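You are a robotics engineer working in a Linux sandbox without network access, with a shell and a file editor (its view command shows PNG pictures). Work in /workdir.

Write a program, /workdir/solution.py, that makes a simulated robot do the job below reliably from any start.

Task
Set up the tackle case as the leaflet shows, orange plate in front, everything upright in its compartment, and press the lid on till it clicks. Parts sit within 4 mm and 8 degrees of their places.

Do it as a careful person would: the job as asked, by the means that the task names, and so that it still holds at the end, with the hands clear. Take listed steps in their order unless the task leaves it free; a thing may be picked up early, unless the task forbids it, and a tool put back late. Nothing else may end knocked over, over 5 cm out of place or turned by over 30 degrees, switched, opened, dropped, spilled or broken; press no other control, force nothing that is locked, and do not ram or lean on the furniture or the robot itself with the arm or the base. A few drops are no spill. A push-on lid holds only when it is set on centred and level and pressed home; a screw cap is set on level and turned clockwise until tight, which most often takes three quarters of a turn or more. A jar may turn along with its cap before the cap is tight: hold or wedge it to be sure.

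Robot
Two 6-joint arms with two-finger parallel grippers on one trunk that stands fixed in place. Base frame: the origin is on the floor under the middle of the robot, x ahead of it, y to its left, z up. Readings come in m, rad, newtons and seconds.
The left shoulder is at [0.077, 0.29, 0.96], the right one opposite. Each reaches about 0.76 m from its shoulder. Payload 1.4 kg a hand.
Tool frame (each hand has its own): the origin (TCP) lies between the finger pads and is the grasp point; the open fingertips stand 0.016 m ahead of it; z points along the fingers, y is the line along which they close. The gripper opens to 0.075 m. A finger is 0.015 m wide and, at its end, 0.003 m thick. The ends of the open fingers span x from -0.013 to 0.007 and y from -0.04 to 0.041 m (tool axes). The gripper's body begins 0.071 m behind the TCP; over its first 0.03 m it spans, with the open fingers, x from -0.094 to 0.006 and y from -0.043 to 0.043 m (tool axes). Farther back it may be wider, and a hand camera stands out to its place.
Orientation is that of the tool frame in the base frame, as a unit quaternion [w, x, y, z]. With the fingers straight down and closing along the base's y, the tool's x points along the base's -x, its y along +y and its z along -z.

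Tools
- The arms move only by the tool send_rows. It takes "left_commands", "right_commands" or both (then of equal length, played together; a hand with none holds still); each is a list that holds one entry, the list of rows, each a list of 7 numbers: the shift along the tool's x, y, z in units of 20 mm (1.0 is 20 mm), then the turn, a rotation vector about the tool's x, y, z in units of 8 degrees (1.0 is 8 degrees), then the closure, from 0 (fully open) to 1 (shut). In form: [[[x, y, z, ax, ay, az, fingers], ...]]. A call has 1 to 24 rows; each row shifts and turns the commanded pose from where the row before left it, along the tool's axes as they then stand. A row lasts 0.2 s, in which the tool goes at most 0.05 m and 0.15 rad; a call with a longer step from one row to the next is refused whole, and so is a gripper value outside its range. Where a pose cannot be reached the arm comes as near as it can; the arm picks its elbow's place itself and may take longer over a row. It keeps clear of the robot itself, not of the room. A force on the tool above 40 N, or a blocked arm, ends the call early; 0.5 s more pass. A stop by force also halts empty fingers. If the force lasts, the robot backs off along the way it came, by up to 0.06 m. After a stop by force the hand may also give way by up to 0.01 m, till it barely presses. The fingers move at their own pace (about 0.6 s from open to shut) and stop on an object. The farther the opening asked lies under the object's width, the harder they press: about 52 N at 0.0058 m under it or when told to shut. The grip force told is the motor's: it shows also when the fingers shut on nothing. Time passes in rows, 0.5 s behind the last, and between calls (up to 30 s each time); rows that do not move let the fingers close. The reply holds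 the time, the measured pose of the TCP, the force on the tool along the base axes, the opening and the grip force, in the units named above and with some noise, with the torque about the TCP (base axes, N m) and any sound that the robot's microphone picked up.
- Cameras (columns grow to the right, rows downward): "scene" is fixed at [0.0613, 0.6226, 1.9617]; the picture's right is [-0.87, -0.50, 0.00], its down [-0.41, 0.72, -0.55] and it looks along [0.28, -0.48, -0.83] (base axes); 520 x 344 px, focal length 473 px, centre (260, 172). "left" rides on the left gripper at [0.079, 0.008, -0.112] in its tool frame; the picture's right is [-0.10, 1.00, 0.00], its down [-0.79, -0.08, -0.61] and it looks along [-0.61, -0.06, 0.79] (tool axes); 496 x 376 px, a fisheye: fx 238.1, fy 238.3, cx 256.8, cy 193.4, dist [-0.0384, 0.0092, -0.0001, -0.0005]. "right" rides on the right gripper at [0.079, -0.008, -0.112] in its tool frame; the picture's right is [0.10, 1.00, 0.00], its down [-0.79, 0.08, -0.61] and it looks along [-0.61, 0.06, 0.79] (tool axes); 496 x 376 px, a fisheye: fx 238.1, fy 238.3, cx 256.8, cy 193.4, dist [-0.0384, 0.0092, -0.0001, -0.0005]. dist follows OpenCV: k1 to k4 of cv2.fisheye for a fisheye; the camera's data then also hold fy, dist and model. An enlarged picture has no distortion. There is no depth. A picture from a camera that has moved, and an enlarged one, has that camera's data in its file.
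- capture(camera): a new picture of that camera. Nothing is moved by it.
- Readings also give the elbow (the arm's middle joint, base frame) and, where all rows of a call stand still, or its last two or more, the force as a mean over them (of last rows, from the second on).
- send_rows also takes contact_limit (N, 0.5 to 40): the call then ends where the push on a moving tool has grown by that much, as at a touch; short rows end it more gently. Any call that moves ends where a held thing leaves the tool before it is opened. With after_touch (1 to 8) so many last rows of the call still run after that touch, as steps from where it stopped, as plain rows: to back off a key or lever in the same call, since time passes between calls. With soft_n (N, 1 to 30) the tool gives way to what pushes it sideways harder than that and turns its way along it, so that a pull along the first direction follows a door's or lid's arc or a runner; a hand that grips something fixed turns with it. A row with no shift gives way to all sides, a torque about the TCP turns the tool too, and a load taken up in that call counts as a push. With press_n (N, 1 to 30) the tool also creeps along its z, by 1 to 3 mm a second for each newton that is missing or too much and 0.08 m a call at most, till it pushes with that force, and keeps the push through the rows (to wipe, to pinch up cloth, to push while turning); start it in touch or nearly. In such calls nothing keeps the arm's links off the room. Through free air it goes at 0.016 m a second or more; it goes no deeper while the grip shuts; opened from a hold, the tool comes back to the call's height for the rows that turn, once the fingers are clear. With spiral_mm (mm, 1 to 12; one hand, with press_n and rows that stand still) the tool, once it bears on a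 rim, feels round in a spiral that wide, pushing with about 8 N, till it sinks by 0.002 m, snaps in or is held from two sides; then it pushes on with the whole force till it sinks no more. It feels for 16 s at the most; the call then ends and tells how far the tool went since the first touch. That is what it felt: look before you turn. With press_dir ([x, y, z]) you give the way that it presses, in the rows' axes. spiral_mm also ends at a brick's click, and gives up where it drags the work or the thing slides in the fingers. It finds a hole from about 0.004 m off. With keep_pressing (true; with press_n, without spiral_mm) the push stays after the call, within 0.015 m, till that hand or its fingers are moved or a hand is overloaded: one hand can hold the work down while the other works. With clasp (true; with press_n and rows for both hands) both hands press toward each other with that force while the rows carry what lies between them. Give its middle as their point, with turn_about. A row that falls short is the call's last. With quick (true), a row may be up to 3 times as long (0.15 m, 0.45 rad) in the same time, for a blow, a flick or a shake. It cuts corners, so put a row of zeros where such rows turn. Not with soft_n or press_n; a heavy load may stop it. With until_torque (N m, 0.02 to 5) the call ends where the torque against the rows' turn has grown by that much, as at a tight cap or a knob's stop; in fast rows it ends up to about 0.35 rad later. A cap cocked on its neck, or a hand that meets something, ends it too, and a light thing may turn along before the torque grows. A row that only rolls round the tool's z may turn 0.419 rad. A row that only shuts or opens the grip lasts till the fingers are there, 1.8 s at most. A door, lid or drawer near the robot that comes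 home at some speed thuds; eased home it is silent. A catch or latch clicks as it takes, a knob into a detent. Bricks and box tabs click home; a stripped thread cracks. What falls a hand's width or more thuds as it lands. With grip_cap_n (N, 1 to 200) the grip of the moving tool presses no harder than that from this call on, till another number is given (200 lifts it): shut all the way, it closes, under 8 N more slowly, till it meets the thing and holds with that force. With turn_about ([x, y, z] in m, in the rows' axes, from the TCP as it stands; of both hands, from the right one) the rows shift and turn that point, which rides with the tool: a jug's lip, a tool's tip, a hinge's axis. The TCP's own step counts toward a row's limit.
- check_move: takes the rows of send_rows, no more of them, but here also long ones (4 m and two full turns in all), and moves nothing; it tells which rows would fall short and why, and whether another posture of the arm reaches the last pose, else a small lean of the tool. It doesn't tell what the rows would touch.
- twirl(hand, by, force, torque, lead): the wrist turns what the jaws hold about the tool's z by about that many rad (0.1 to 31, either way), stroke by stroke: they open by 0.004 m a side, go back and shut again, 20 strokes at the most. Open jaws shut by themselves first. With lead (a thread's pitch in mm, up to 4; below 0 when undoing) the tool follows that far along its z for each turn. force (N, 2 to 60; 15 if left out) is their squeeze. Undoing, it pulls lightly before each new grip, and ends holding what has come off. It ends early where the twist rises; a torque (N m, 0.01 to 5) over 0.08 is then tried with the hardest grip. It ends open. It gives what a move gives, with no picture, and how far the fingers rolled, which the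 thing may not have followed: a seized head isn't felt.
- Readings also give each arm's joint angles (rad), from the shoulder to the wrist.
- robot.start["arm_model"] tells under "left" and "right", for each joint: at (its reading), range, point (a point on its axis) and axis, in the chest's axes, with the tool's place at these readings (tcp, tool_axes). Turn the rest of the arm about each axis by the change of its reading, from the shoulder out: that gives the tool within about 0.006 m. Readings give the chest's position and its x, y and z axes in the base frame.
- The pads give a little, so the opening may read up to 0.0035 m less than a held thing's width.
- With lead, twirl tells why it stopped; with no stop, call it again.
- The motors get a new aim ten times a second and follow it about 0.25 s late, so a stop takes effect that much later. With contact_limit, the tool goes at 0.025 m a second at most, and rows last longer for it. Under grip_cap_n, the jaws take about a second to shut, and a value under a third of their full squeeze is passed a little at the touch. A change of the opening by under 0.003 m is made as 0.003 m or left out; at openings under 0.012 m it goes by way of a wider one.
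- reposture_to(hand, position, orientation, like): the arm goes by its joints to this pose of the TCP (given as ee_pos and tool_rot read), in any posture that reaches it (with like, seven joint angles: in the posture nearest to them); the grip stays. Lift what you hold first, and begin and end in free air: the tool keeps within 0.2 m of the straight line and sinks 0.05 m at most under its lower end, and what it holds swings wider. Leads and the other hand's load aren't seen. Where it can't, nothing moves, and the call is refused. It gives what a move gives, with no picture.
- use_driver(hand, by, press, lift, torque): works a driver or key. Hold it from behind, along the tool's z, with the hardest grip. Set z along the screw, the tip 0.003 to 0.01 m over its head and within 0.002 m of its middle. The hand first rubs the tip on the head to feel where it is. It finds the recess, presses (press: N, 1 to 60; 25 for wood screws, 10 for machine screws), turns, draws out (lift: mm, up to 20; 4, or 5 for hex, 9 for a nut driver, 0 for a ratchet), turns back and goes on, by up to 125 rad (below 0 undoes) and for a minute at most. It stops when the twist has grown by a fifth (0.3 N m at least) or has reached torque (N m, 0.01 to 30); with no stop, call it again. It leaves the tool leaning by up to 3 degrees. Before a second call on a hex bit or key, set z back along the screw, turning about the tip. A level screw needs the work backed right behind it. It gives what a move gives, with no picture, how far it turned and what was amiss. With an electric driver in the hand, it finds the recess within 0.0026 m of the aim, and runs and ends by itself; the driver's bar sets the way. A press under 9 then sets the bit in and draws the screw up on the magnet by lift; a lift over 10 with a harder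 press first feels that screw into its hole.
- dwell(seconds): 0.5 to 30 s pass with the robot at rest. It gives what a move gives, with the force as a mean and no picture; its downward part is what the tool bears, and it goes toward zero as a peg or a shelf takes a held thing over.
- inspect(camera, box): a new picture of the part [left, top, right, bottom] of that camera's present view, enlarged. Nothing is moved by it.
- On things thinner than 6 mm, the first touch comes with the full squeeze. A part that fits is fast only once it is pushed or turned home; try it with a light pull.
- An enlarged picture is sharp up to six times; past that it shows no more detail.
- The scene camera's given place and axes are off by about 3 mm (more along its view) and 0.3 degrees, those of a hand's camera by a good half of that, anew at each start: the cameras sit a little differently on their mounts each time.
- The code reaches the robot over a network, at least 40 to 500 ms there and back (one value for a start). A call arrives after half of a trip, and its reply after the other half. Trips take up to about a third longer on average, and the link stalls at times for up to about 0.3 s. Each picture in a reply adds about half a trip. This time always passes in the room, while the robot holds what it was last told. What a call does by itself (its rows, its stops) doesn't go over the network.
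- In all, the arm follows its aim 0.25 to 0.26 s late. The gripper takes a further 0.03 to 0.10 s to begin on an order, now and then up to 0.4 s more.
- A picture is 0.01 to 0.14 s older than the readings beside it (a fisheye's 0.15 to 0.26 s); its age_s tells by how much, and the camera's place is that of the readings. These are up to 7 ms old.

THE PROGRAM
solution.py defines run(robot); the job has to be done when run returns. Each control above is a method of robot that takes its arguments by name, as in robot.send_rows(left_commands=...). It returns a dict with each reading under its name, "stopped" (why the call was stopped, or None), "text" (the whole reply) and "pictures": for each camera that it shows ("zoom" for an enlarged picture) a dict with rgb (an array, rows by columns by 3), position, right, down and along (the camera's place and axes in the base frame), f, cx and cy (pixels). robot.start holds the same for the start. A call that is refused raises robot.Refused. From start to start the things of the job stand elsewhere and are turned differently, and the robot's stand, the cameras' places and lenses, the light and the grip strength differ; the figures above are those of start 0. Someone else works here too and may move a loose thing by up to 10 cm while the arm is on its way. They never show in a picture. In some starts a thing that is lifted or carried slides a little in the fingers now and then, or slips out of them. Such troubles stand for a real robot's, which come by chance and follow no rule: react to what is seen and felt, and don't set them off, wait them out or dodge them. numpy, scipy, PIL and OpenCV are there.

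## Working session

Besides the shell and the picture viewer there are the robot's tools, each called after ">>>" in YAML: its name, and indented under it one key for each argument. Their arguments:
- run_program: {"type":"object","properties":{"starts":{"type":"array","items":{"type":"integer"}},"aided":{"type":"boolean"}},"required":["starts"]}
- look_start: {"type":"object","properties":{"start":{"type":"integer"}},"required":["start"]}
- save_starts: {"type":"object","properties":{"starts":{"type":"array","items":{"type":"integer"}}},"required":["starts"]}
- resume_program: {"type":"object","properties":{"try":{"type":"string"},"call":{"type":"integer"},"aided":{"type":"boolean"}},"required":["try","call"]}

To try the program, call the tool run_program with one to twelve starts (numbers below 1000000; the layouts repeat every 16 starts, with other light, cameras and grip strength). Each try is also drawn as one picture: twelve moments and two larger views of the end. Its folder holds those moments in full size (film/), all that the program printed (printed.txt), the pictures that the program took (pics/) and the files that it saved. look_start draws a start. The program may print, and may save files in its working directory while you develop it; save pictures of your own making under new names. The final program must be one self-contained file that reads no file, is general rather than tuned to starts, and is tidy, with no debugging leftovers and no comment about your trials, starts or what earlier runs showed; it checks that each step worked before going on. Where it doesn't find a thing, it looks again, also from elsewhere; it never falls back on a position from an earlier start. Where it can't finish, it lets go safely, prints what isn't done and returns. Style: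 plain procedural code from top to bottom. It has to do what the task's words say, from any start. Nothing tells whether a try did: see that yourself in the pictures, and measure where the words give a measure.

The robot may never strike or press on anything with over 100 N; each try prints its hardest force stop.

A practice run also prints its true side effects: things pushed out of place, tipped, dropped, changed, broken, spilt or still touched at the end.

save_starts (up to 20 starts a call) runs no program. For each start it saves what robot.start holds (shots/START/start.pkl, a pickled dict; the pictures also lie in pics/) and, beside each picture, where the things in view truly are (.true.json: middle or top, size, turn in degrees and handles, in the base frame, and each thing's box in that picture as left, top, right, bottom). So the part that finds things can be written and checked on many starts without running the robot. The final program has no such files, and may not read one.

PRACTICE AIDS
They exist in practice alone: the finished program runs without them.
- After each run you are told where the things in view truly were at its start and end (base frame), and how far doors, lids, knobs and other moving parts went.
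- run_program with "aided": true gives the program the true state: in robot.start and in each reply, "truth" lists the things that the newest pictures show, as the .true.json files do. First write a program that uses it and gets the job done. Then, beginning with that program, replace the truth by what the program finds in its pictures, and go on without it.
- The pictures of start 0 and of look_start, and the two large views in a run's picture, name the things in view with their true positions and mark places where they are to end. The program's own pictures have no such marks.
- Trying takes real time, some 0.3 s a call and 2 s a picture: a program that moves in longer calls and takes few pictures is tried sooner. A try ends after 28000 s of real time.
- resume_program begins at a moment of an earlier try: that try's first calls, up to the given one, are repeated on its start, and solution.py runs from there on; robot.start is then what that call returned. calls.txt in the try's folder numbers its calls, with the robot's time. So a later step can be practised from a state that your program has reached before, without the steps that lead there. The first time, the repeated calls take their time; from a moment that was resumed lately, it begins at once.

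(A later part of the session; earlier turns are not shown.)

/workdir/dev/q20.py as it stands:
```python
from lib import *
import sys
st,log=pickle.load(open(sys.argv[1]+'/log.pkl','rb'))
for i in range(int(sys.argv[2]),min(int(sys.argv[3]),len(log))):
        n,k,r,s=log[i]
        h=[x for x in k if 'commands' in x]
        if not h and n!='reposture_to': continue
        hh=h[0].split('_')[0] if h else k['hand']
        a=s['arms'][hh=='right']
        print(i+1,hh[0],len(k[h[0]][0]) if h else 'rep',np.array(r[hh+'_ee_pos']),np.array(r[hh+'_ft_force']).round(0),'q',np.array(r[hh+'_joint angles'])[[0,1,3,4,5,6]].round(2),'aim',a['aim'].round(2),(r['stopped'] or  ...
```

```bash
cd /workdir/dev; python3 q20.py ../runs/067_start160 727 756; echo; python3 q20.py ../runs/067_start154 829 925
```

```text
728 r 24 [ 0.632 -0.501  0.829] [-7.  3. -0.] q [-0.35  1.14  0.74  0.69  1.52 -0.06] aim [-0.35  1.18  0.68  0.72 -0.05 -0.05]  
729 r 2 [ 0.628 -0.5    0.82 ] [12. -4. -1.] q [-0.35  1.14  0.76  0.67  1.51 -0.06] aim [-0.35  1.15  0.72  0.69 -0.06 -0.06]  
732 r 3 [ 0.636 -0.499  0.814] [-10.   4.   0.] q [-0.34  1.19  0.7   0.68  1.51 -0.06] aim [-0.34  1.23  0.64  0.72 -0.06 -0.07]  
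733 r 3 [ 0.637 -0.499  0.81 ] [-7.  2.  1.] q [-0.34  1.2   0.7   0.67  1.51 -0.06] aim [-0.34  1.23  0.66  0.69 -0.06 -0.07]  
735 r 3 [ 0.637 -0.499  0.801] [2. 0. 1.] q [-0.34  1.2   0.72  0.64  1.51 -0.06] aim [-0.34  1.24  0.68  0.65 -0.06 -0.07]  
736 r 4 [ 0.637 -0.499  0.788] [-1.  0.  2.] q [-0.34  1.22  0.74  0.62  1.51 -0.06] aim [-0.34  1.26  0.7   0.63 -0.07 -0.07]  
737 r 3 [ 0.637 -0.498  0.778] [ 1. -1.  1.] q [-0.34  1.23  0.76  0.58  1.51 -0.06] aim [-0.34  1.27  0.71  0.6  -0.06 -0.07]  
738 r 4 [ 0.636 -0.497  0.777] [-7.  2.  2.] q [-0.34  1.23  0.76  0.58  1.51 -0.06] aim [-0.34  1.27  0.71  0.6  -0.06 -0.07]  
739 r 8 [ 0.624 -0.493  0.816] [-5.  2. -3.] q [-0.34  1.19  0.67  0.77  1.51 -0.07] aim [-0.34  1.22  0.56  0.81 -0.06 -0.07]  
740 r 5 [ 0.627 -0.495  0.824] [ 3. -1.  0.] q [-0.34  1.19  0.63  0.79  1.51 -0.06] aim [-0.34  1.22  0.56  0.81 -0.06 -0.06]  
741 r 4 [ 0.631 -0.498  0.831] [-3.  1. -2.] q [-0.35  1.18  0.63  0.78  1.51 -0.06] aim [-0.34  1.19  0.56  0.8  -0.06 -0.07]  
742 r 4 [ 0.621 -0.495  0.825] [ 3. -1. -2.] q [-0.35  1.18  0.64  0.82  1.51 -0.06] aim [-0.35  1.22  0.55  0.85 -0.06 -0.07]  
743 r 4 [ 0.623 -0.495  0.83 ] [-1.  1. -2.] q [-0.34  1.18  0.62  0.82  1.51 -0.06] aim [-0.34  1.22  0.55  0.85 -0.05 -0.07]  
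744 r 4 [ 0.621 -0.492  0.825] [-8.  2. -2.] q [-0.34  1.18  0.64  0.82  1.51 -0.06] aim [-0.34  1.22  0.55  0.85 -0.07 -0.07]  
745 r 4 [ 0.622 -0.492  0.825] [-8.  2. -2.] q [-0.34  1.18  0.63  0.82  1.51 -0.06] aim [-0.34  1.22  0.55  0.85 -0.05 -0.07]  
746 r 4 [ 0.621 -0.491  0.827] [-1. -0. -1.] q [-0.34  1.18  0.63  0.83  1.51 -0.06] aim [-0.34  1.22  0.55  0.85 -0.07 -0.07]  
747 r 4 [ 0.62  -0.493  0.82 ] [ 5. -2. -1.] q [-0.34  1.19  0.64  0.82  1.51 -0.06] aim [-0.34  1.22  0.55  0.85 -0.05 -0.06]  
748 r 5 [ 0.622 -0.495  0.83 ] [-3.  2. -3.] q [-0.34  1.18  0.63  0.83  1.52 -0.06] aim [-0.35  1.19  0.55  0.85 -0.05 -0.06]  
749 r 4 [ 0.621 -0.494  0.827] [-8.  3. -2.] q [-0.34  1.19  0.62  0.83  1.51 -0.06] aim [-0.35  1.22  0.55  0.85 -0.07 -0.06]  
750 r 6 [ 0.612 -0.491  0.832] [-6.  3. -1.] q [-0.35  1.18  0.6   0.9   1.51 -0.06] aim [-0.35  1.23  0.48  0.95 -0.06 -0.07]  
751 r 5 [ 0.612 -0.491  0.831] [ 7. -3. -0.] q [-0.35  1.2   0.57  0.92  1.51 -0.06] aim [-0.35  1.23  0.48  0.95 -0.06 -0.06]  
752 r 4 [ 0.613 -0.492  0.838] [ 9. -3. -2.] q [-0.35  1.19  0.57  0.92  1.51 -0.07] aim [-0.35  1.21  0.48  0.95 -0.06 -0.07]  
753 r 19 [ 0.439 -0.701  0.828] [-5.  7. -2.] q [-0.88  1.01  0.95  0.82  1.16 -0.81] aim [-0.88  1.04  0.9   0.83 -0.42 -0.82]  
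755 r 4 [ 0.442 -0.7    0.81 ] [-4.  4.  0.] q [-0.87  1.03  0.99  0.75  1.16 -0.81] aim [-0.87  1.06  0.96  0.75 -0.41 -0.81]  
756 r 4 [ 0.445 -0.699  0.793] [ 2. -3. -1.] q [-0.87  1.06  1.    0.71  1.16 -0.81] aim [-0.87  1.08  0.96  0.71 -0.41 -0.81]  

830 r 14 [ 0.646 -0.305  0.831] [-8.  0.  1.] q [ 0.    0.85  1.37  0.15  1.6  -0.06] aim [-0.11  1.22  0.8   0.15  0.16  0.1 ]  
831 r 13 [ 0.739 -0.396  0.827] [-9.  0.  0.] q [-0.11  1.21  0.82  0.14  1.72  0.09] aim [-0.11  1.22  0.8   0.15  0.16  0.1 ]  
832 r 2 [ 0.741 -0.394  0.829] [-5.  1.  1.] q [-0.11  1.21  0.81  0.14  1.72  0.1 ] aim [-0.11  1.2   0.82  0.14  0.15  0.09]  
833 r 2 [ 0.743 -0.394  0.834] [-7.  0.  0.] q [-0.11  1.21  0.8   0.15  1.72  0.1 ] aim [-0.11  1.21  0.81  0.15  0.15  0.1 ]  
836 r 5 [ 0.738 -0.39   0.812] [2. 0. 1.] q [-0.1   1.22  0.86  0.09  1.72  0.1 ] aim [-0.1   1.23  0.88  0.08  0.15  0.1 ]  
837 r 3 [ 0.739 -0.391  0.811] [4. 0. 1.] q [-0.1   1.22  0.87  0.07  1.72  0.1 ] aim [-0.1   1.22  0.9   0.05  0.15  0.1 ]  
839 r 3 [ 0.737 -0.392  0.796] [-7.  1.  1.] q [-0.1   1.25  0.86  0.07  1.72  0.1 ] aim [-0.1   1.26  0.84  0.07  0.16  0.1 ]  
840 r 3 [ 0.739 -0.392  0.788] [-7. -0.  3.] q [-0.1   1.27  0.86  0.04  1.72  0.1 ] aim [-0.1   1.28  0.86  0.02  0.16  0.1 ]  
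841 r 3 [ 0.74  -0.393  0.779] [-8.  0.  1.] q [-0.1   1.3   0.84  0.03  1.72  0.1 ] aim [-0.1   1.31  0.83  0.03  0.15  0.1 ]  
842 r 4 [ 0.74  -0.393  0.779] [-2.  1.  1.] q [-0.1   1.3   0.84  0.03  1.72  0.1 ] aim [-0.1   1.31  0.83  0.03  0.15  0.1 ]  
843 r 8 [ 0.732 -0.392  0.821] [-3. -0. -4.] q [-0.1   1.21  0.81  0.2   1.72  0.1 ] aim [-0.1   1.17  0.8   0.18  0.16  0.1 ]  
844 r 5 [ 0.733 -0.392  0.823] [-5.  1. -2.] q [-0.1   1.21  0.81  0.2   1.72  0.09] aim [-0.11  1.17  0.8   0.17  0.16  0.09]  
845 r 4 [ 0.733 -0.392  0.825] [-4.  1. -3.] q [-0.1   1.21  0.8   0.2   1.72  0.1 ] aim [-0.1   1.17  0.8   0.17  0.16  0.09]  
846 r 4 [ 0.731 -0.393  0.822] [ 4.  1. -3.] q [-0.1   1.21  0.82  0.2   1.73  0.1 ] aim [-0.11  1.17  0.81  0.17  0.16  0.1 ]  
847 r 4 [ 0.733 -0.393  0.824] [ 3. -0. -3.] q [-0.11  1.2   0.82  0.19  1.72  0.1 ] aim [-0.11  1.17  0.8   0.17  0.16  0.1 ]  
848 r 4 [ 0.734 -0.393  0.828] [-3.  0. -3.] q [-0.1   1.2   0.81  0.2   1.73  0.1 ] aim [-0.11  1.17  0.8   0.17  0.16  0.1 ]  
849 r 4 [ 0.734 -0.392  0.828] [ 3. -0. -3.] q [-0.11  1.2   0.81  0.2   1.72  0.09] aim [-0.11  1.17  0.8   0.17  0.15  0.09]  
850 r 4 [ 0.733 -0.392  0.826] [ 7.  0. -3.] q [-0.1   1.2   0.81  0.19  1.72  0.1 ] aim [-0.11  1.17  0.81  0.17  0.16  0.09]  
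851 r 10 [ 0.738 -0.393  0.779] [-6.  1.  2.] q [-0.1   1.29  0.85  0.03  1.73  0.1 ] aim [-0.11  1.3   0.86  0.02  0.16  0.1 ]  
852 r 2 [ 0.738 -0.394  0.78 ] [ 7. -0. -2.] q [-0.11  1.29  0.85  0.03  1.73  0.1 ] aim [-0.11  1.28  0.86  0.03  0.16  0.1 ]  
853 r 3 [ 0.736 -0.394  0.78 ] [ 2.  0. -2.] q [-0.1   1.28  0.85  0.05  1.73  0.1 ] aim [-0.11  1.25  0.85  0.05  0.16  0.1 ]  
854 r 6 [ 0.737 -0.393  0.793] [ 5. -0. -2.] q [-0.1   1.26  0.85  0.07  1.73  0.1 ] aim [-0.11  1.23  0.85  0.07  0.16  0.1 ]  
855 r 6 [ 0.737 -0.394  0.823] [-2.  0. -1.] q [-0.1   1.21  0.84  0.14  1.73  0.1 ] aim [-0.11  1.18  0.83  0.15  0.16  0.1 ]  
856 r 13 [ 0.529 -0.163  0.948] [ 2. -1. -1.] q [0.29 0.55 1.28 0.8  1.59 0.02] aim [0.52 0.61 0.97 1.24 0.01 0.06]  
857 r 12 [ 0.452 -0.076  0.993] [-4. -4. -3.] q [0.52 0.6  0.99 1.22 1.58 0.06] aim [0.52 0.61 0.97 1.24 0.01 0.06]  
859 r 24 [ 0.738 -0.393  0.826] [-8.  1.  0.] q [-0.1   1.2   0.85  0.13  1.74  0.11] aim [-0.11  1.21  0.83  0.13  0.18  0.11]  
860 r 2 [ 0.738 -0.392  0.828] [1. 1. 0.] q [-0.1   1.2   0.84  0.13  1.74  0.11] aim [-0.1   1.2   0.84  0.13  0.17  0.11]  
863 r 4 [ 0.736 -0.394  0.808] [-2.  0.  1.] q [-0.11  1.22  0.87  0.08  1.73  0.1 ] aim [-0.11  1.23  0.87  0.08  0.15  0.09]  
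864 r 2 [ 0.737 -0.395  0.807] [-8.  1.  1.] q [-0.11  1.23  0.87  0.08  1.73  0.1 ] aim [-0.11  1.24  0.85  0.08  0.16  0.1 ]  
866 r 3 [ 0.74  -0.391  0.804] [-1. -0.  2.] q [-0.1   1.24  0.87  0.06  1.73  0.1 ] aim [-0.1   1.25  0.86  0.06  0.16  0.1 ]  
867 r 4 [ 0.737 -0.392  0.788] [-5.  1.  1.] q [-0.1   1.26  0.87  0.04  1.73  0.1 ] aim [-0.1   1.28  0.86  0.04  0.16  0.1 ]  
868 r 3 [ 0.737 -0.392  0.779] [-1.  1.  2.] q [-0.1   1.28  0.87  0.02  1.73  0.1 ] aim [-0.1   1.3   0.86  0.02  0.16  0.1 ]  
869 r 4 [ 0.737 -0.392  0.779] [-4.  0.  2.] q [-0.1   1.28  0.87  0.02  1.73  0.1 ] aim [-0.1   1.3   0.86  0.02  0.16  0.1 ]  
870 r 8 [ 0.729 -0.391  0.819] [-1.  0. -3.] q [-0.1   1.2   0.84  0.19  1.73  0.1 ] aim [-0.1   1.16  0.82  0.18  0.16  0.1 ]  
871 r 5 [ 0.73  -0.392  0.822] [ 5. -1. -3.] q [-0.1   1.2   0.83  0.19  1.73  0.1 ] aim [-0.1   1.16  0.82  0.16  0.17  0.1 ]  
872 r 4 [ 0.73  -0.391  0.823] [-2.  0. -3.] q [-0.1   1.2   0.83  0.19  1.72  0.1 ] aim [-0.1   1.16  0.82  0.16  0.16  0.1 ]  
873 r 4 [ 0.731 -0.392  0.825] [-4. -0. -3.] q [-0.1   1.2   0.83  0.19  1.73  0.1 ] aim [-0.1   1.16  0.82  0.16  0.17  0.1 ]  
874 r 4 [ 0.73  -0.391  0.823] [ 3. -1. -3.] q [-0.1   1.19  0.84  0.19  1.73  0.1 ] aim [-0.1   1.16  0.83  0.16  0.16  0.1 ]  
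875 r 4 [ 0.73  -0.392  0.825] [-2.  0. -3.] q [-0.1   1.19  0.83  0.19  1.74  0.1 ] aim [-0.1   1.16  0.82  0.16  0.17  0.1 ]  
876 r 4 [ 0.732 -0.392  0.827] [ 7. -1. -3.] q [-0.1   1.19  0.83  0.19  1.73  0.1 ] aim [-0.1   1.16  0.82  0.16  0.16  0.1 ]  
877 r 4 [ 0.729 -0.392  0.823] [ 7. -1. -2.] q [-0.1   1.19  0.84  0.19  1.74  0.1 ] aim [-0.1   1.16  0.83  0.16  0.17  0.1 ]  
878 r 11 [ 0.736 -0.392  0.778] [-4.  1.  2.] q [-0.1   1.28  0.87  0.02  1.73  0.1 ] aim [-0.1   1.3   0.87  0.01  0.15  0.09]  
879 r 2 [ 0.736 -0.391  0.779] [ 0. -0.  0.] q [-0.1   1.28  0.87  0.02  1.73  0.1 ] aim [-0.1   1.28  0.87  0.02  0.16  0.1 ]  
880 r 3 [ 0.733 -0.391  0.778] [ 2.  1. -3.] q [-0.1   1.28  0.87  0.04  1.73  0.1 ] aim [-0.1   1.25  0.87  0.05  0.16  0.1 ]  
881 r 7 [ 0.733 -0.391  0.789] [-2. -0. -2.] q [-0.1   1.25  0.87  0.07  1.73  0.1 ] aim [-0.1   1.23  0.87  0.07  0.16  0.1 ]  
882 r 6 [ 0.733 -0.391  0.822] [ 1.  1. -2.] q [-0.1   1.2   0.86  0.15  1.73  0.1 ] aim [-0.1   1.17  0.84  0.16  0.16  0.1 ]  
883 r 13 [ 0.527 -0.16   0.947] [ 0. -0. -2.] q [0.3  0.55 1.28 0.81 1.59 0.02] aim [0.52 0.61 0.97 1.24 0.01 0.06]  
884 r 12 [ 0.452 -0.076  0.994] [-5. -2. -2.] q [0.52 0.6  0.98 1.23 1.57 0.06] aim [0.52 0.61 0.97 1.24 0.01 0.06]  
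886 r 24 [ 0.738 -0.393  0.827] [-7.  1.  1.] q [-0.1   1.19  0.86  0.11  1.74  0.11] aim [-0.11  1.21  0.85  0.13  0.17  0.11]  
887 r 2 [ 0.738 -0.391  0.828] [-4.  1.  0.] q [-0.1   1.19  0.86  0.12  1.74  0.11] aim [-0.1   1.19  0.85  0.12  0.17  0.11]  
890 r 4 [ 0.736 -0.393  0.813] [-4.  2.  1.] q [-0.1   1.21  0.88  0.08  1.73  0.09] aim [-0.11  1.22  0.89  0.08  0.15  0.09]  
891 r 3 [ 0.735 -0.394  0.807] [-4.  0.  1.] q [-0.11  1.22  0.88  0.08  1.73  0.1 ] aim [-0.11  1.23  0.87  0.07  0.16  0.09]  
893 r 3 [ 0.733 -0.392  0.794] [-8.  2.  2.] q [-0.1   1.24  0.88  0.07  1.73  0.1 ] aim [-0.11  1.25  0.88  0.05  0.15  0.09]  
894 r 3 [ 0.736 -0.39   0.789] [-4.  0.  2.] q [-0.1   1.26  0.87  0.04  1.73  0.1 ] aim [-0.1   1.27  0.87  0.03  0.16  0.09]  
895 r 3 [ 0.737 -0.394  0.781] [-2.  1.  2.] q [-0.11  1.28  0.87  0.02  1.73  0.1 ] aim [-0.11  1.29  0.87  0.01  0.16  0.09]  
896 r 4 [ 0.736 -0.394  0.778] [-6.  1.  1.] q [-0.1   1.28  0.87  0.02  1.73  0.1 ] aim [-0.11  1.29  0.87  0.01  0.16  0.09]  
897 r 8 [ 0.729 -0.392  0.822] [ 3. -0. -4.] q [-0.1   1.19  0.84  0.19  1.73  0.1 ] aim [-0.11  1.16  0.83  0.17  0.16  0.09]  
898 r 4 [ 0.73  -0.393  0.824] [ 1. -0. -2.] q [-0.1   1.19  0.84  0.18  1.74  0.1 ] aim [-0.11  1.16  0.83  0.15  0.17  0.09]  
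899 r 4 [ 0.73  -0.391  0.825] [-2.  0. -4.] q [-0.1   1.19  0.84  0.18  1.73  0.1 ] aim [-0.1   1.16  0.83  0.15  0.15  0.09]  
900 r 4 [ 0.73  -0.392  0.824] [ 6. -0. -2.] q [-0.1   1.19  0.84  0.18  1.73  0.09] aim [-0.1   1.16  0.84  0.15  0.17  0.09]  
901 r 4 [ 0.733 -0.391  0.83 ] [ 5.  0. -1.] q [-0.1   1.19  0.83  0.19  1.73  0.1 ] aim [-0.1   1.16  0.83  0.15  0.15  0.09]  
902 r 4 [ 0.726 -0.391  0.829] [ 2. -0. -4.] q [-0.1   1.18  0.82  0.24  1.73  0.1 ] aim [-0.1   1.15  0.8   0.23  0.16  0.09]  
903 r 4 [ 0.727 -0.39   0.831] [ 3. -0. -4.] q [-0.1   1.18  0.81  0.24  1.72  0.1 ] aim [-0.1   1.15  0.8   0.21  0.15  0.09]  
904 r 4 [ 0.729 -0.391  0.831] [ 6. -0. -3.] q [-0.1   1.18  0.81  0.24  1.73  0.1 ] aim [-0.1   1.15  0.8   0.21  0.16  0.09]  
905 r 4 [ 0.727 -0.39   0.829] [11. -2. -4.] q [-0.1   1.18  0.81  0.24  1.72  0.1 ] aim [-0.1   1.15  0.82  0.21  0.15  0.09]  
906 r 4 [ 0.727 -0.39   0.832] [-3. -1. -2.] q [-0.1   1.18  0.81  0.25  1.73  0.1 ] aim [-0.1   1.15  0.8   0.21  0.16  0.09]  
907 r 4 [ 0.726 -0.389  0.829] [ 2.  0. -3.] q [-0.1   1.18  0.81  0.25  1.72  0.1 ] aim [-0.1   1.15  0.82  0.21  0.15  0.09]  
908 r 4 [ 0.725 -0.39   0.828] [ 1. -1. -3.] q [-0.1   1.18  0.82  0.25  1.73  0.1 ] aim [-0.1   1.15  0.82  0.21  0.16  0.09]  
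909 r 4 [ 0.727 -0.389  0.832] [ 2. -1. -2.] q [-0.1   1.18  0.81  0.25  1.72  0.1 ] aim [-0.1   1.15  0.8   0.21  0.15  0.09]  
910 r 4 [ 0.719 -0.389  0.834] [-1.  1. -4.] q [-0.1   1.18  0.78  0.33  1.72  0.1 ] aim [-0.1   1.15  0.76  0.32  0.15  0.09]  
911 r 4 [ 0.721 -0.389  0.836] [-6. -0. -3.] q [-0.1   1.18  0.78  0.32  1.72  0.1 ] aim [-0.1   1.15  0.76  0.3   0.16  0.09]  
912 r 4 [ 0.723 -0.39   0.843] [14. -1. -1.] q [-0.1   1.18  0.76  0.33  1.72  0.1 ] aim [-0.1   1.15  0.76  0.3   0.15  0.09]  
913 r 23 [ 0.488 -0.554  0.827] [ 3. -1. -3.] q [-0.66  0.58  1.95 -0.21  1.07 -0.46] aim [-0.67  0.56  1.95 -0.22 -0.51 -0.47]  
915 r 4 [ 0.49  -0.555  0.81 ] [-1.  2.  0.] q [-0.66  0.63  1.95 -0.26  1.07 -0.46] aim [-0.66  0.64  1.94 -0.29 -0.51 -0.47]  
916 r 4 [ 0.489 -0.555  0.792] [-1.  1.  0.] q [-0.66  0.68  1.97 -0.32  1.08 -0.46] aim [-0.66  0.68  1.97 -0.36 -0.5  -0.46]  
917 r 3 [ 0.492 -0.557  0.786] [-0. -0. -0.] q [-0.66  0.7   1.97 -0.37  1.08 -0.46] aim [-0.66  0.71  1.96 -0.4  -0.51 -0.46]  
918 r 2 [ 0.492 -0.558  0.782] [0. 0. 0.] q [-0.66  0.72  1.97 -0.39  1.07 -0.46] aim [-0.67  0.72  1.97 -0.42 -0.52 -0.46]  
919 r 2 [ 0.493 -0.557  0.779] [-1.  0.  0.] q [-0.66  0.73  1.97 -0.4   1.07 -0.46] aim [-0.66  0.73  1.96 -0.43 -0.51 -0.46]  
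920 r 2 [ 0.494 -0.558  0.777] [-0.  0.  1.] q [-0.66  0.74  1.97 -0.42  1.07 -0.45] aim [-0.66  0.74  1.96 -0.44 -0.51 -0.45]  
921 r 2 [ 0.496 -0.559  0.779] [ 0. -1.  0.] q [-0.66  0.74  1.97 -0.43  1.07 -0.45] aim [-0.66  0.73  1.96 -0.43 -0.5  -0.46]  
922 r 3 [ 0.499 -0.561  0.791] [ 1. -1. -1.] q [-0.66  0.71  1.97 -0.42  1.07 -0.45] aim [-0.66  0.69  1.97 -0.42 -0.5  -0.46]  
923 r 3 [ 0.501 -0.561  0.804] [ 1. -2. -3.] q [-0.66  0.68  1.97 -0.4   1.07 -0.45] aim [-0.66  0.66  1.96 -0.38 -0.51 -0.46]  
924 r 4 [ 0.505 -0.562  0.829] [ 0.  0. -3.] q [-0.66  0.62  1.96 -0.36  1.07 -0.45] aim [-0.66  0.6   1.95 -0.35 -0.51 -0.46]  
925 r 23 [ 0.298 -0.427  0.987] [-0. -0. -2.] q [-0.48 -0.09  1.87  1.1   1.51 -0.31] aim [-0.47 -0.1   1.86  1.11 -0.05 -0.31]  
```

View /workdir/runs/067_start160/film.png

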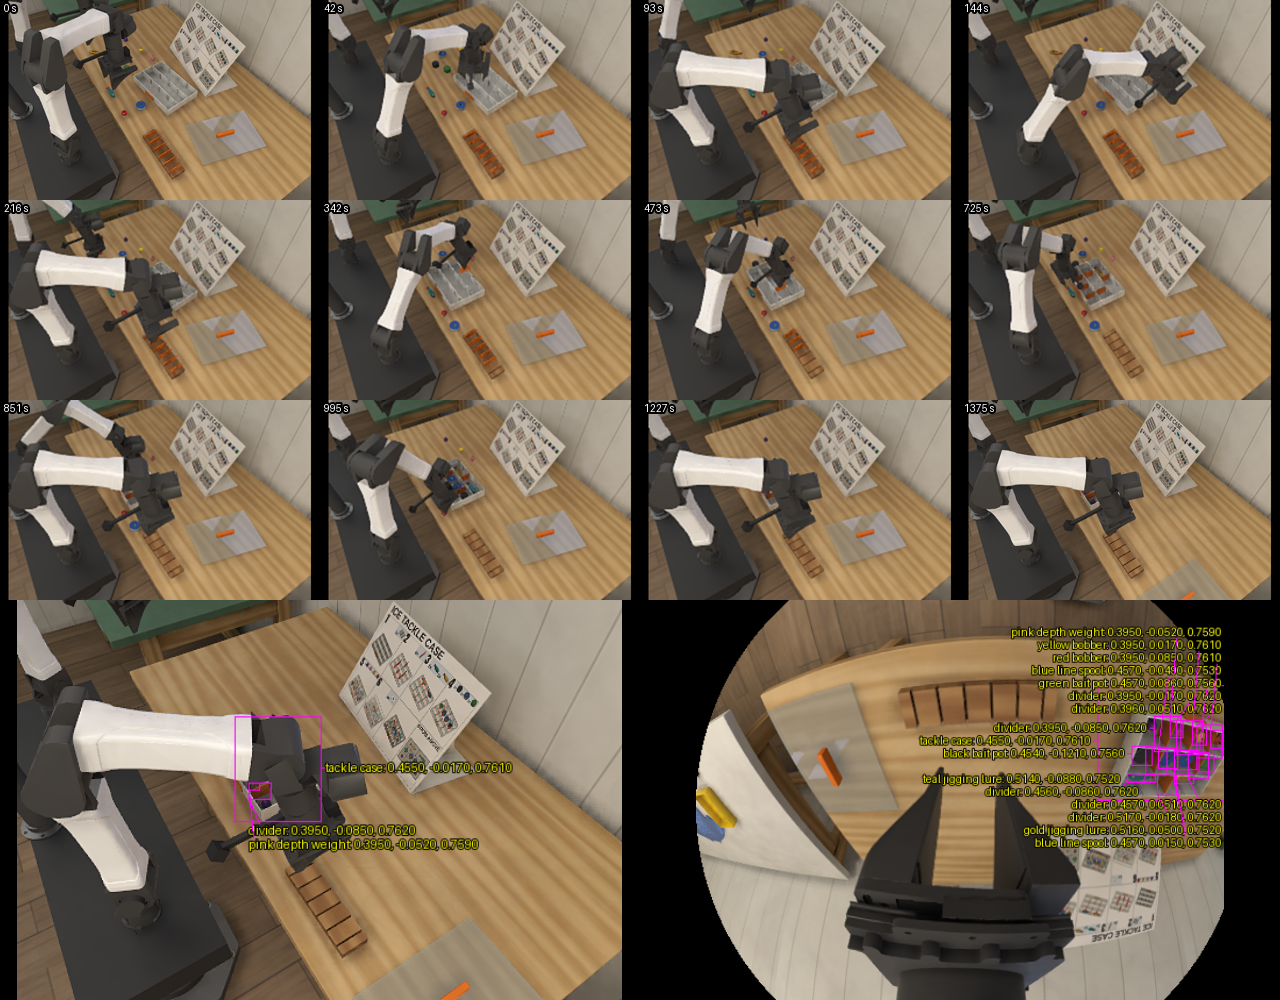

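```bash
cd /workdir; cat src/d_plan.py; cat dev/res.py dev/mid.py dev/ed.py
```

```text
# ---------------------------------------------------------------- room for the hand

TRAVEL_HEIGHT, RELEASE_GAP, WALL_OPENING = 0.062, 0.002, 0.02
RACK_CELL = (0.035, 0.019)
UNDERSIDE = np.array([[0.007, 0, -0.01], [0.007, 0, -0.04], [0.007, 0, -0.07], [0.05, 0, -0.108], [0.095, 0, -0.115]])


def prism(T, half, top, rounding=0.0):
    """An upright obstacle whose footprint is a box with rounded corners."""
    return [*T[:2, 3], heading(T), *half, rounding, top]


def prisms_of(sort, T):
    body = prism(T, sort.half, T[2, 3] + sort.height, sort.half[1] if not sort.symmetry else 0)
    return [body, prism(T, LID_HALF, T[2, 3] + LID_TOP)] if sort is LID else [body]


def case_prisms(case, places):
    """The walls and ribs of the case at that pose, and what is in those places."""
    rows = ROW * np.arange(-1.5, 2)
    boxes = [(x, 0, WALL / 2, CASE_HALF[1]) for x in rows]
    boxes += [(0, side * (CASE_HALF[1] - WALL / 2), CASE_HALF[0], WALL / 2) for side in (-1, 1)]
    boxes += [(x, y, 0.0055, 0.004) for x, y in grid(rows, SLOT_PITCH * np.arange(-1, 2))]
    walls = [prism(case @ flat(x, y), half, RIM) for x, y, *half in boxes]
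    return walls + [row for each in places for row in prisms_of(each.sort, case @ each.pose)]


def table_prisms(w, skip=None):
    """The rack and the loose things."""
    rack = [prism(T, RACK_CELL, RACK_TOP) for T in w.rack]
    return rack + [row for thing in w.things if thing is not skip for row in prisms_of(thing.sort, thing.pose)]


def obstacles(w, skip=None):
    return case_prisms(case_pose(w), [each for each in w.places if each.filled]) + table_prisms(w, skip)


def clearance(points, prisms):
    """Least distance of each set of points from the obstacles; below zero inside one."""
    least = np.full(points.shape[:-1], 0.06)
    low = points[..., 2] < RIM + 0.02
    near, found = points[low], least[low]
    for x, y, yaw, half_x, half_y, rounding, top in prisms:
        beyond = np.abs((near[:, :2] - [x, y]) @ about(2, yaw)[:2, :2]) - [half_x - rounding, half_y - rounding]
        beside = norm(np.maximum(beyond, 0), axis=1) + np.minimum(np.maximum(*beyond.T), 0) - rounding
        found = np.minimum(found, np.maximum(beside, near[:, 2] - top))
    least[low] = found
    return least.min(-1)


def touching(w, sort, T):
    """The other small parts that a thing at pose T would touch, or nearly."""
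    parts = [thing for thing in small_parts(w) if thing.pose is not T]
    points = apply(T, footprint(sort.extent))
    return [thing for thing in parts if clearance(points, prisms_of(thing.sort, thing.pose)) < 0.005]


def finger_points(width):
    """Points along the edges of the fingers and over their outer faces."""
    parts = hand_parts(width)
    edges = [np.linspace(part[:4], part[4:], 21) for part in parts[:2]]
    edges += [np.linspace(part[[0, 1, 2, 3]], part[[8, 9, 4, 5]], 13) for part in parts[2:4]]
    faces = [np.linspace(edge[::2, 1], edge[::2, 3], 10)[1:-1] for edge in edges]
    return np.vstack([each.reshape(-1, 3) for each in edges + faces])


def body_points():
    """Points over the front of the hand's body and round its camera."""
    camera = hand_parts(0)[5].reshape(-1, 2, 3)[[3, 1, 0, 2]]
    ring = np.vstack([np.linspace(a, b, int(norm(b[0] - a[0]) / 0.008) + 2) for a, b in zip(camera, camera[1:])])
    return np.vstack([np.linspace(ring[:, 0], ring[:, 1], 6).reshape(-1, 3),
                      grid(np.linspace(-0.094, 0.007, 12), np.linspace(-0.045, 0.045, 11), [-0.068])])


def hovering(T, load=np.zeros((1, 3))):
    """Tool poses above T at which the hand and the points of its load pass over everything."""
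    lowest = apply(T, np.vstack([*hand_parts(0.05), load]))[..., 2].min(-1)
    return pose(np.maximum(TRAVEL_HEIGHT - lowest, 0)[..., None] * [0, 0, 1]) @ T


def strain(w, arm, T):
    """How hard tool poses are for an arm: 0 at ease, infinite out of reach."""
    q = joints_for(w, arm, T)
    room = np.minimum(q - JOINT_LOW, JOINT_HIGH - q)
    cost = (np.maximum(1 - room / [0.2, 0.2, 0.42, 0.15, 0.25, 0.2], 0) ** 2) @ [3, 3, 6, 3, 3, 3]
    off_trunk = norm(apply(T, UNDERSIDE[-1:])[..., 0, :2], axis=-1) > 0.205
    return np.where((room.min(-1) > 0.02) & off_trunk, cost + 0.3 * q[..., 4] ** 2, np.inf)


def crowding(T, width, prisms):
    """How tight it is for the hand at tool poses T with that opening: 0 with room, infinite where it hits."""
    fingers, body = apply(T, finger_points(width)), apply(T, body_points())
    lowest = np.minimum(fingers[..., 2].min(-1), body[..., 2].min(-1))
    room = np.min([clearance(fingers, prisms), clearance(body, prisms) - 0.005, 4 * lowest - 0.004], 0)
    return np.where(room > 0.0005, 4 * np.maximum(1 - room / 0.007, 0) ** 2, np.inf)


def awkwardness(w, arm, T, width, prisms):
    """The cost of coming straight down to tool poses T."""
    cost = np.maximum(strain(w, arm, T), strain(w, arm, hovering(T)))
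    cost[cost < np.inf] += crowding(T[cost < np.inf], width, prisms)
    return cost


# ---------------------------------------------------------------- grasps

PAD = pose([0, 0, -0.008])


def grips(sort):
    """Poses of the tool in a thing's frame, and what each costs."""
    leans = np.r_[-42:61:4] if sort.rightings else np.r_[-20:41:10, 15, 25, 35, 45:61:3]
    shifts = {"divider": [0], "lid": [0, -0.015, -0.028]}.get(sort.name, [0] if sort.rightings else [0, -0.006, -0.011])
    rises = [0, 0.004] if sort.height > 0.02 else [0]
    yaw, lean, shift, rise = grid([0, 180] if sort.symmetry or sort.rightings else [0], leans, shifts, rises).T
    keep = (lean > 44) | ((shift == 0) & (rise == 0))
    yaw, lean, shift, rise = yaw[keep], lean[keep], shift[keep], rise[keep]
    forth = 0.004 * sort.name.endswith("lure")
    poses = (flat(forth, 0, yaw * DEG) @ flat(shift, 0, 0, sort.grip_height + rise)
             @ pose([0, 0, 0], attitude(0, lean * DEG)) @ PAD)
    return poses, ((lean - 15) / 25) ** 2 - 300 * shift + 200 * rise


def slants(sort):
    """Turns of the tool about a thing that stands, which shutting the fingers undoes, and what each costs."""
    if not sort.symmetry:
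        return flat(0, 0, np.arange(0, 360, 15) * DEG), np.zeros(24)
    twists, tips = {"divider": ([0], [0]), "lid": ([0, -8, 8], np.r_[-32:33:8])}.get(
        sort.name, ([0, -12, 12], [0]) if sort.rightings else (np.r_[-45:46:15], [0, -10, 10]))
    twist, tip = grid(twists, tips).T
    pivot = pose([0, 0, sort.grip_height - 0.008])
    lift = pose(np.abs(tip)[:, None] * [0, 0, 0.00015])
    return (lift @ flat(0, 0, twist * DEG) @ pivot @ pose([0, 0, 0], about(0, tip * DEG)) @ inv(pivot),
            (twist / 15) ** 2 + np.abs(tip) / 6)


def opening_for(sort, gap_each_side, twist=0.0):
    across = (2 * sort.half[1] + 0.022 * abs(np.sin(twist))) / abs(np.cos(twist)) if sort.symmetry else 2 * sort.half[1]
    return min(across + 2 * gap_each_side, FULL_OPENING)


def taking_costs(w, arm, thing, prisms):
    """Tool poses, openings and costs for taking a thing, by slant and grip. Beside a part in the case
    only the fingertips need room: the tapered fingers then ease it away from the wall."""
    sort, (turns, turn_cost), (holds, hold_cost) = thing.sort, slants(thing.sort), grips(thing.sort)
    poses = thing.pose @ turns[:, None] @ holds
    spare, short = 0.008, 0
    if in_case(w, thing.pose) and sort is not LID:
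        spare, short = (0.002 if sort.half[1] > 0.015 else 0.003), 0.009
    widths = np.array([opening_for(sort, spare, heading(turn)) for turn in turns])
    costs = np.zeros(poses.shape[:2])
    for width in set(widths):
        some = raised(poses[widths == width], short)
        between = apply(some, grid([-0.005, 0.006], np.linspace(-width, width, 25) / 2, [0.016]))
        alone = clearance(between, prisms) > 0
        costs[widths == width] = np.where(alone, awkwardness(w, arm, some, width, prisms), np.inf)
    return poses, widths, costs + turn_cost[:, None] + hold_cost


def lays(sort):
    """Turns with which a thing may be set down, and what each costs. A lure may be tipped: it rocks upright."""
    yaws = [0] if sort.rightings else np.arange(0, 2 * np.pi, sort.symmetry or 15 * DEG)
    yaw, tip = grid(yaws, [0, -7, 7] if sort.name.endswith("lure") else [0]).T
    return flat(0, 0, yaw, 0.00012 * np.abs(tip)) @ pose([0, 0, 0], about(0, tip * DEG)), np.abs(tip)[:, None] / 3


def laying_poses(sort, T):
    """Tool poses for laying a thing at T, by turn and grip."""
    return T @ lays(sort)[0][:, None] @ grips(sort)[0]


def packing_costs(sort):
    """What each grip costs for laying a part in the case, where leaning fingers lack room and spoil the view."""
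    lean = np.arccos(-grips(sort)[0][:, 2, 2]) / DEG
    if sort is DIVIDERS:
        return 0 * lean
    return np.where(lean > 36, np.inf, np.maximum(0.6 * (lean - 25) if sort is LID else 0.1 * (lean - 20), 0))


def laying_costs(w, arm, sort, goal, prisms, some):
    """The costs of laying a thing at a goal, by turn and grip; only some grips are weighed."""
    poses = laying_poses(sort, goal)
    costs = lays(sort)[1] + np.where(some, packing_costs(sort) if in_case(w, goal) else 0 * grips(sort)[1], np.inf)
    some = costs[0] < np.inf
    if some.any():
        costs[:, some] += awkwardness(w, arm, poses[:, some], opening_for(sort, RELEASE_GAP), prisms)
    return costs


def free_arms(w):
    return [arm for arm in w.arms if not arm.held]


def fetching_costs(w, arm, sort):
    """What each grip costs for getting hold of a sort of thing. Small parts can be set down on the way and
    taken anew, the lid only by the same hand, dividers not at all."""
    things, anew = [thing for thing in w.things if thing.sort is sort], grips(sort)[1] + 2
    if not things:
        return anew
    direct = max((taking_costs(w, arm, thing, [])[2].min(0) for thing in things), key=np.min)
    same_side = things[0].pose[1, 3] * arm.side > 0
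    if sort is DIVIDERS or (sort is LID and not same_side):
        return direct
    return np.minimum(direct, anew + 5 * (not same_side))


def transfers(w, thing, goals):
    """For each goal that a thing can be brought to in one grip, the easiest way to do so."""
    prisms, holds = obstacles(w, thing), grips(thing.sort)[0]
    takings = [(arm, *taking_costs(w, arm, thing, prisms)) for arm in free_arms(w)]
    for goal in goals:
        poses, plans = laying_poses(thing.sort, goal), []
        for arm, takes, widths, taking in takings:
            taking = taking + w.restless * w.random.random(taking.shape)
            laying = laying_costs(w, arm, thing.sort, goal, prisms, taking.min(0) < np.inf)
            grip = np.argmin(taking.min(0) + laying.min(0))
            slant, turn = taking[:, grip].argmin(), laying[:, grip].argmin()
            plans.append(SimpleNamespace(
                thing=thing, sort=thing.sort, goal=goal, arm=arm, cost=taking[slant, grip] + laying[turn, grip],
                approach=inv(thing.pose) @ takes[slant, grip], width=widths[slant], hold=holds[grip],
                turn=inv(goal) @ poses[turn, grip] @ inv(holds[grip])))
        if min(plan.cost for plan in plans) < np.inf:
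            yield min(plans, key=lambda plan: plan.cost)


def free_spots(w, thing, zone):
    """Poses on the table at which a thing would stand clear of the others and of a zone, and what each costs."""
    yaws = np.arange(0, 2 * np.pi if thing.sort.rightings else thing.sort.symmetry or 0.01, 45 * DEG)
    spots = flat(*grid(np.arange(0.3, 0.68, 0.03), w.middle + np.arange(-0.6, 0.61, 0.03), yaws).T)
    points = apply(spots, footprint(thing.sort.extent))
    room = clearance(points, table_prisms(w, thing) + swept([case_pose(w)]) + zone)
    costs = 3 * norm(spots[:, :2, 3] - thing.pose[:2, 3], axis=1) + 6 * np.abs(spots[:, 0, 3] - 0.4) - 20 * room
    free = (room > (0.012 if thing.sort is LID else 0.025)) & (points[..., 0].min(1) > w.edge + 0.025)
    free &= points[..., 0].max(1) < w.back - 0.05 * (thing.sort is not LID)
    return spots[free], costs[free]


def reaching_costs(w, sort, spots, turn):
    """What it costs to lay a thing on spots of the table, turned so: by arm, spot and grip."""
    poses = laying_poses(sort, (spots @ turn)[:, None, None])
    reach = np.array([strain(w, arm, raised(poses, 0.06)) for arm in w.arms])
    some = reach.min(0) < np.inf
    reach[:, some] += np.where(clearance(apply(poses[some], UNDERSIDE), swept([case_pose(w)])) > 0.003, 0, np.inf)
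    reach += crowding(laying_poses(sort, turn), opening_for(sort, RELEASE_GAP), []) + lays(sort)[1]
    return reach.min(2) + grips(sort)[1]


def detour(w, thing, zone, onward, turn=np.eye(4)):
    """The best way to lay a thing, turned so, on a free spot outside a zone, from which it could go on to the
    onward pose; or None."""
    sort, prisms, (spots, costs) = thing.sort, obstacles(w, thing), free_spots(w, thing, zone)
    if not len(spots):
        return None
    reach, spots = reaching_costs(w, sort, spots, turn), spots @ turn
    taking = np.array([taking_costs(w, arm, thing, prisms)[2].min(0) for arm in w.arms])
    if onward is not None:
        laying = np.array([laying_costs(w, arm, sort, onward, prisms, True).min(0) for arm in w.arms])
        remaining = (reach + laying[:, None]).min((0, 2))
        relaying = 6 + (reach + remaining[:, None]).min(1)
        remaining = np.minimum(remaining, (reach + relaying[:, None]).min((0, 2)))
        costs += np.minimum(remaining, 40 + 50 * norm(spots[:, :2, 3] - onward[:2, 3], axis=1))
    for T in [thing.pose] + [T for each, T in w.tried if each is sort and onward is not None]:
        costs += 10 * ~apart(spots, T, 0.04, 0.3)
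    ranks = costs + (reach + taking[:, None]).min((0, 2))
    order = [k for k in np.argsort(ranks)[:40] if ranks[k] < np.inf]
    plans = list(islice(transfers(w, thing, spots[order]), 8))
    return min(plans, key=lambda plan: plan.cost + costs[np.all(spots == plan.goal, (1, 2))][0], default=None)


def best_pull(w, arm, lid):
    """Tool poses before and after the longest free pull on the lid's handle, towards the arm; or None.
    The shut fingers reach over the handle and hook its far edge."""
    out = lid.pose[:2, 3] - arm.base[:2]
    radial, prisms = flat(*lid.pose[:2, 3], np.arctan2(out[1], out[0])), obstacles(w, lid)
    along, overhang, lean = grid([-0.028, 0, 0.028], [0.018, 0.012, 0.008], np.arange(30, 63, 2) * DEG).T
    across = 1 / np.abs((inv(lid.pose) @ radial)[:2, 0] / LID.half).max()
    tips = apply(lid.pose, np.outer(along, [1, 0, 0])) + np.outer(across + overhang, radial[:3, 0])
    tips[:, 2] = LID.height - 0.002 - np.minimum(overhang / np.tan(lean), 0.012)
    hooks = pose(tips, attitude(heading(radial), lean)) @ pose([-0.007, 0, -0.016])
    for length in np.arange(0.06, 0.01, -0.01):
        pull = pose(-length * radial[:3, 0])
        costs = awkwardness(w, arm, hooks, 0, prisms) + crowding(pull @ hooks, 0, prisms)
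        costs += 8 * lean + 20 * np.abs(along) - 250 * overhang
        if costs.min() < np.inf and clearance(apply(pull @ lid.pose, footprint(LID_HALF)), prisms) > 0.008:
            return np.array([hooks[costs.argmin()], pull @ hooks[costs.argmin()]])
    return None


# ---------------------------------------------------------------- where the case should stand

def stand_costs(w, stands):
    """For poses of the case, what it costs to fill its places and to reach past it for the things.
    The hardest steps count most."""
    total = np.zeros(len(stands))
    for index, each in enumerate(w.places):
        if each.filled:
            continue
        poses = laying_poses(each.sort, each.pose)
        inside = crowding(poses, opening_for(each.sort, RELEASE_GAP), case_prisms(np.eye(4), w.places[:index]))
        inside += packing_costs(each.sort) + lays(each.sort)[1]
        alive, options = total < np.inf, []
        for arm in w.arms:
            cost = inside - inside.min() + fetching_costs(w, arm, each.sort)
            some = cost < min(cost.min() + 7, 12)
            options.append(strain(w, arm, stands[alive, None] @ raised(hovering(poses[some]), 0.01)) + cost[some])
        total[alive] += np.hstack(options).min(1, initial=np.inf) ** 3
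    for thing in w.things:
        poses, _, cost = min((taking_costs(w, arm, thing, []) for arm in w.arms), key=lambda each: each[2].min())
        extra = np.full(len(stands), 25.0)
        for k in np.argsort(cost, None)[:12 * (cost.min() < np.inf)]:
            points = apply(poses.reshape(-1, 4, 4)[k], body_points())
            hits = (np.abs(apply(inv(stands), points[points[:, 2] < RIM + 0.008]))[..., :2] < CASE_HALF + 0.02).all(2)
            extra = np.minimum(extra, np.where(hits.any(1), np.inf, cost.flat[k] - cost.min()))
        total += extra ** 3
    return total ** (1 / 3)


def case_route(w, goal):
    """Poses of the case on its way past rack and lid: straight if it can, else sideways first; or None.
    A wide turn is made on arrival, a slight one as it goes."""
    start, share = case_pose(w), np.linspace(0, 1, 11)
    turn = wrap(heading(goal) - heading(start))
    fixed = [prism(T, RACK_CELL, 1) for T in w.rack] + [prism(thing.pose, LID_HALF, 1) for thing in loose(w, LID)]
    for haste in (1, 2, 5):
        points = start[:2, 3] + np.c_[share, np.minimum(haste * share, 1)] * (goal - start)[:2, 3]
        route = flat(*points.T, heading(start) + share * turn * (abs(turn) < 45 * DEG))
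        if abs(turn) >= 45 * DEG:
            route = np.concatenate([route, route[-1] @ flat(0, 0, np.linspace(0, turn, 19)[1:])])
        outline = apply(route, footprint(CASE_HALF))
        room = clearance(outline, fixed)
        if room.min() >= min(room[0], 0.008) and outline[..., 0].max() < max(w.back, outline[0, :, 0].max() + 0.002):
            return route
    return None


def swept(route):
    return [prism(T, CASE_HALF + 0.003, RIM) for T in route]


def blocking(w, route):
    """The small parts that the case would come close to on a route."""
    parts = [thing for thing in small_parts(w) if not in_case(w, thing.pose)]
    spots = [apply(thing.pose, footprint(thing.sort.half)) for thing in parts]
    return [thing for thing, points in zip(parts, spots)
            if clearance(points, swept(route)) < min(0.012, clearance(points, swept(route[:1])) - 0.002)]


def best_stand(w):
    """Where the case should stand, plate in front, for all its places to be within easy reach; or None."""
    case, nearest = case_pose(w), w.edge + CASE_HALF[0] + 0.005
    xs = np.arange(max(nearest - 0.015, 0.43), 0.54, 0.015)
    stands = flat(*grid(xs, np.arange(-0.16, 0.17, 0.015), np.array([-8, 0, 8]) * DEG).T)
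    stands = np.concatenate([case[None], stands]) if abs(wrap(heading(case))) < 12 * DEG else stands
    costs = stand_costs(w, stands) + 35 * wrap(heading(stands)) ** 2 + 100 * np.maximum(nearest - stands[:, 0, 3], 0)
    costs += 3 * norm(stands[:, :2, 3] - case[:2, 3], axis=1) + 1.5 * np.any(stands != case, axis=(1, 2))
    best, least = None, np.inf
    for k in np.argsort(costs):
        if costs[k] >= least:
            break
        route = case_route(w, stands[k])
        if route is not None:
            cost = costs[k] + 0.4 * len(blocking(w, route)) * np.any(stands[k] != case)
            best, least = (stands[k], cost) if cost < least else (best, least)
    return best


def best_stroke(w, route):
    """The arm and the grip on a wall that slide the case farthest along a route, and the poses that it covers."""
    long_walls = grid(ROW * np.arange(-1.5, 2), SLOT_PITCH * np.arange(-1.5, 2), [-90, 90], np.r_[-10:46:9])
    end_walls = grid(ROW * np.arange(-1, 2), np.array([-1, 1]) * (CASE_HALF[1] - WALL / 2), [0, 180], np.r_[-10:46:9])
    x, y, yaw, lean = np.vstack([long_walls, end_walls]).T
    holds = flat(x, y, yaw * DEG, RIM - 0.008) @ pose([0, 0, 0], attitude(0, lean * DEG)) @ PAD
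    best = SimpleNamespace(cost=np.inf)
    for arm in free_arms(w):
        strains = np.array([strain(w, arm, raised(T @ holds, 0.02)) for T in route])
        strains[0] = awkwardness(w, arm, route[0] @ holds, WALL_OPENING, obstacles(w))
        strains = np.maximum.accumulate(strains) + 20 * np.hypot(x, y) + ((lean - 10) / 25) ** 2
        costs = strains[1:] + np.linspace(15, 0, len(route))[1:, None]
        steps, grip = np.unravel_index(costs.argmin(), costs.shape)
        if costs.min() < best.cost:
            best = SimpleNamespace(cost=costs.min(), arm=arm, hold=holds[grip], route=route[:steps + 2])
    return best
# res.py run:start:call ... [+xfile] -> solution.py that resumes from whichever of these checkpoints matches
import sys,os; from lib import *
out=[]; X=[a[1:] for a in sys.argv[1:] if a[0]=='+']
for a in sys.argv[1:]:
    if a[0]=='+': continue
    n,s,c=a.split(':'); d=rundir(n,s); f=f'{d}/ck{c}.key'
    if not os.path.exists(f):
        log=pickle.load(open(d+'/log.pkl','rb'))[1]; r=[e[2] for e in log[:int(c)] if 'left_joint angles' in e[2]][-1]
        open(f,'w').write(repr([r['time']/300]+list(r['left_joint angles'])+list(r['right_joint angles'])))
    out.append((f'{d}/ck{c}.pkl',eval(open(f).read())))
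open('/tmp/xres.py','w').write(f'''
CKS={out!r}
def resumed(robot):
    r=robot.start; k=np.r_[r['time']/300,r['left_joint angles'],r['right_joint angles']]
    w=restore(robot,min(CKS,key=lambda c:norm(k-c[1]))[0])
    for name,value in vars(FRESH()).items(): vars(w).setdefault(name,value)
    return w
def FRESH(): return SimpleNamespace(upset=False)
def exp(robot):
    w=resumed(robot); globals()['begin']=lambda r:w; globals()['set_up_case']=lambda w:None; _run(robot)
''')
os.system('/workdir/dev/mk.sh /tmp/xres.py '+' '.join(X))
# mid.py run start call [code] -> solution.py resuming in the middle of a step (world from the last checkpoint + log)
from lib import *; import os
n,s,c=sys.argv[1:4]; c=int(c); d=rundir(n,s); st,log=load(n,s)
ck=max(k for k in (int(f.split('ck')[-1][:-4]) for f in glob.glob(d+'/ck*.pkl')) if k<=c)
p=max(i for i in pics(log) if i<c); e=log[p]
pickle.dump(dict(state=log[c][3]['state'] if c<len(log) else log[-1][3]['state'],spread=e[3]['spread'],world=pickle.loads(e[2]['world']),arms=log[c-1][3]['arms']),open(f'{d}/mid{c}.pk','wb'))
open('/tmp/xres.py','w').write(f'''
def exp(robot):
    w=restore(robot,{d+f'/ck{ck}.pkl'!r}); robot.base={c}; m=pickle.load(open({d+f'/mid{c}.pk'!r},'rb'))
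    w.state,w.spread=m['state'],m['spread']
    for a,x in zip(w.arms,m['arms']): a.__dict__.update(x); a.in_step=False; a.held=a.post=None
    w.things=[sighting(ALL[n],T,1e-3,.9) for n,T in m['world']['things']]
    take_readings(w,robot.start)
    for a in w.arms: a.aim=a.q
    left,right=w.arms
    {sys.argv[4] if len(sys.argv)>4 else 'pass'}
    globals()['begin']=lambda r:w; globals()['set_up_case']=lambda w:None; _run(robot)
''')
os.system('/workdir/dev/mk.sh /tmp/xres.py '+' '.join(sys.argv[5:]))
def sub(f,a,b,c=1):
    f='/workdir/'+f; s=open(f).read(); assert a in s,(f,a); open(f,'w').write(s.replace(a,b,c))
def between(f,a,b,new):
    f='/workdir/'+f; s=open(f).read(); i=s.index(a); j=s.index(b,i+1) if b else len(s); open(f,'w').write(s[:i]+new+s[j:])
def rep(f,a,b,n=1):
    p='/workdir/src/'+f; s=open(p).read(); assert s.count(a)>=1,(f,a); assert n!=1 or s.count(a)==1,(f,a,s.count(a)); open(p,'w').write(s.replace(a,b))
```

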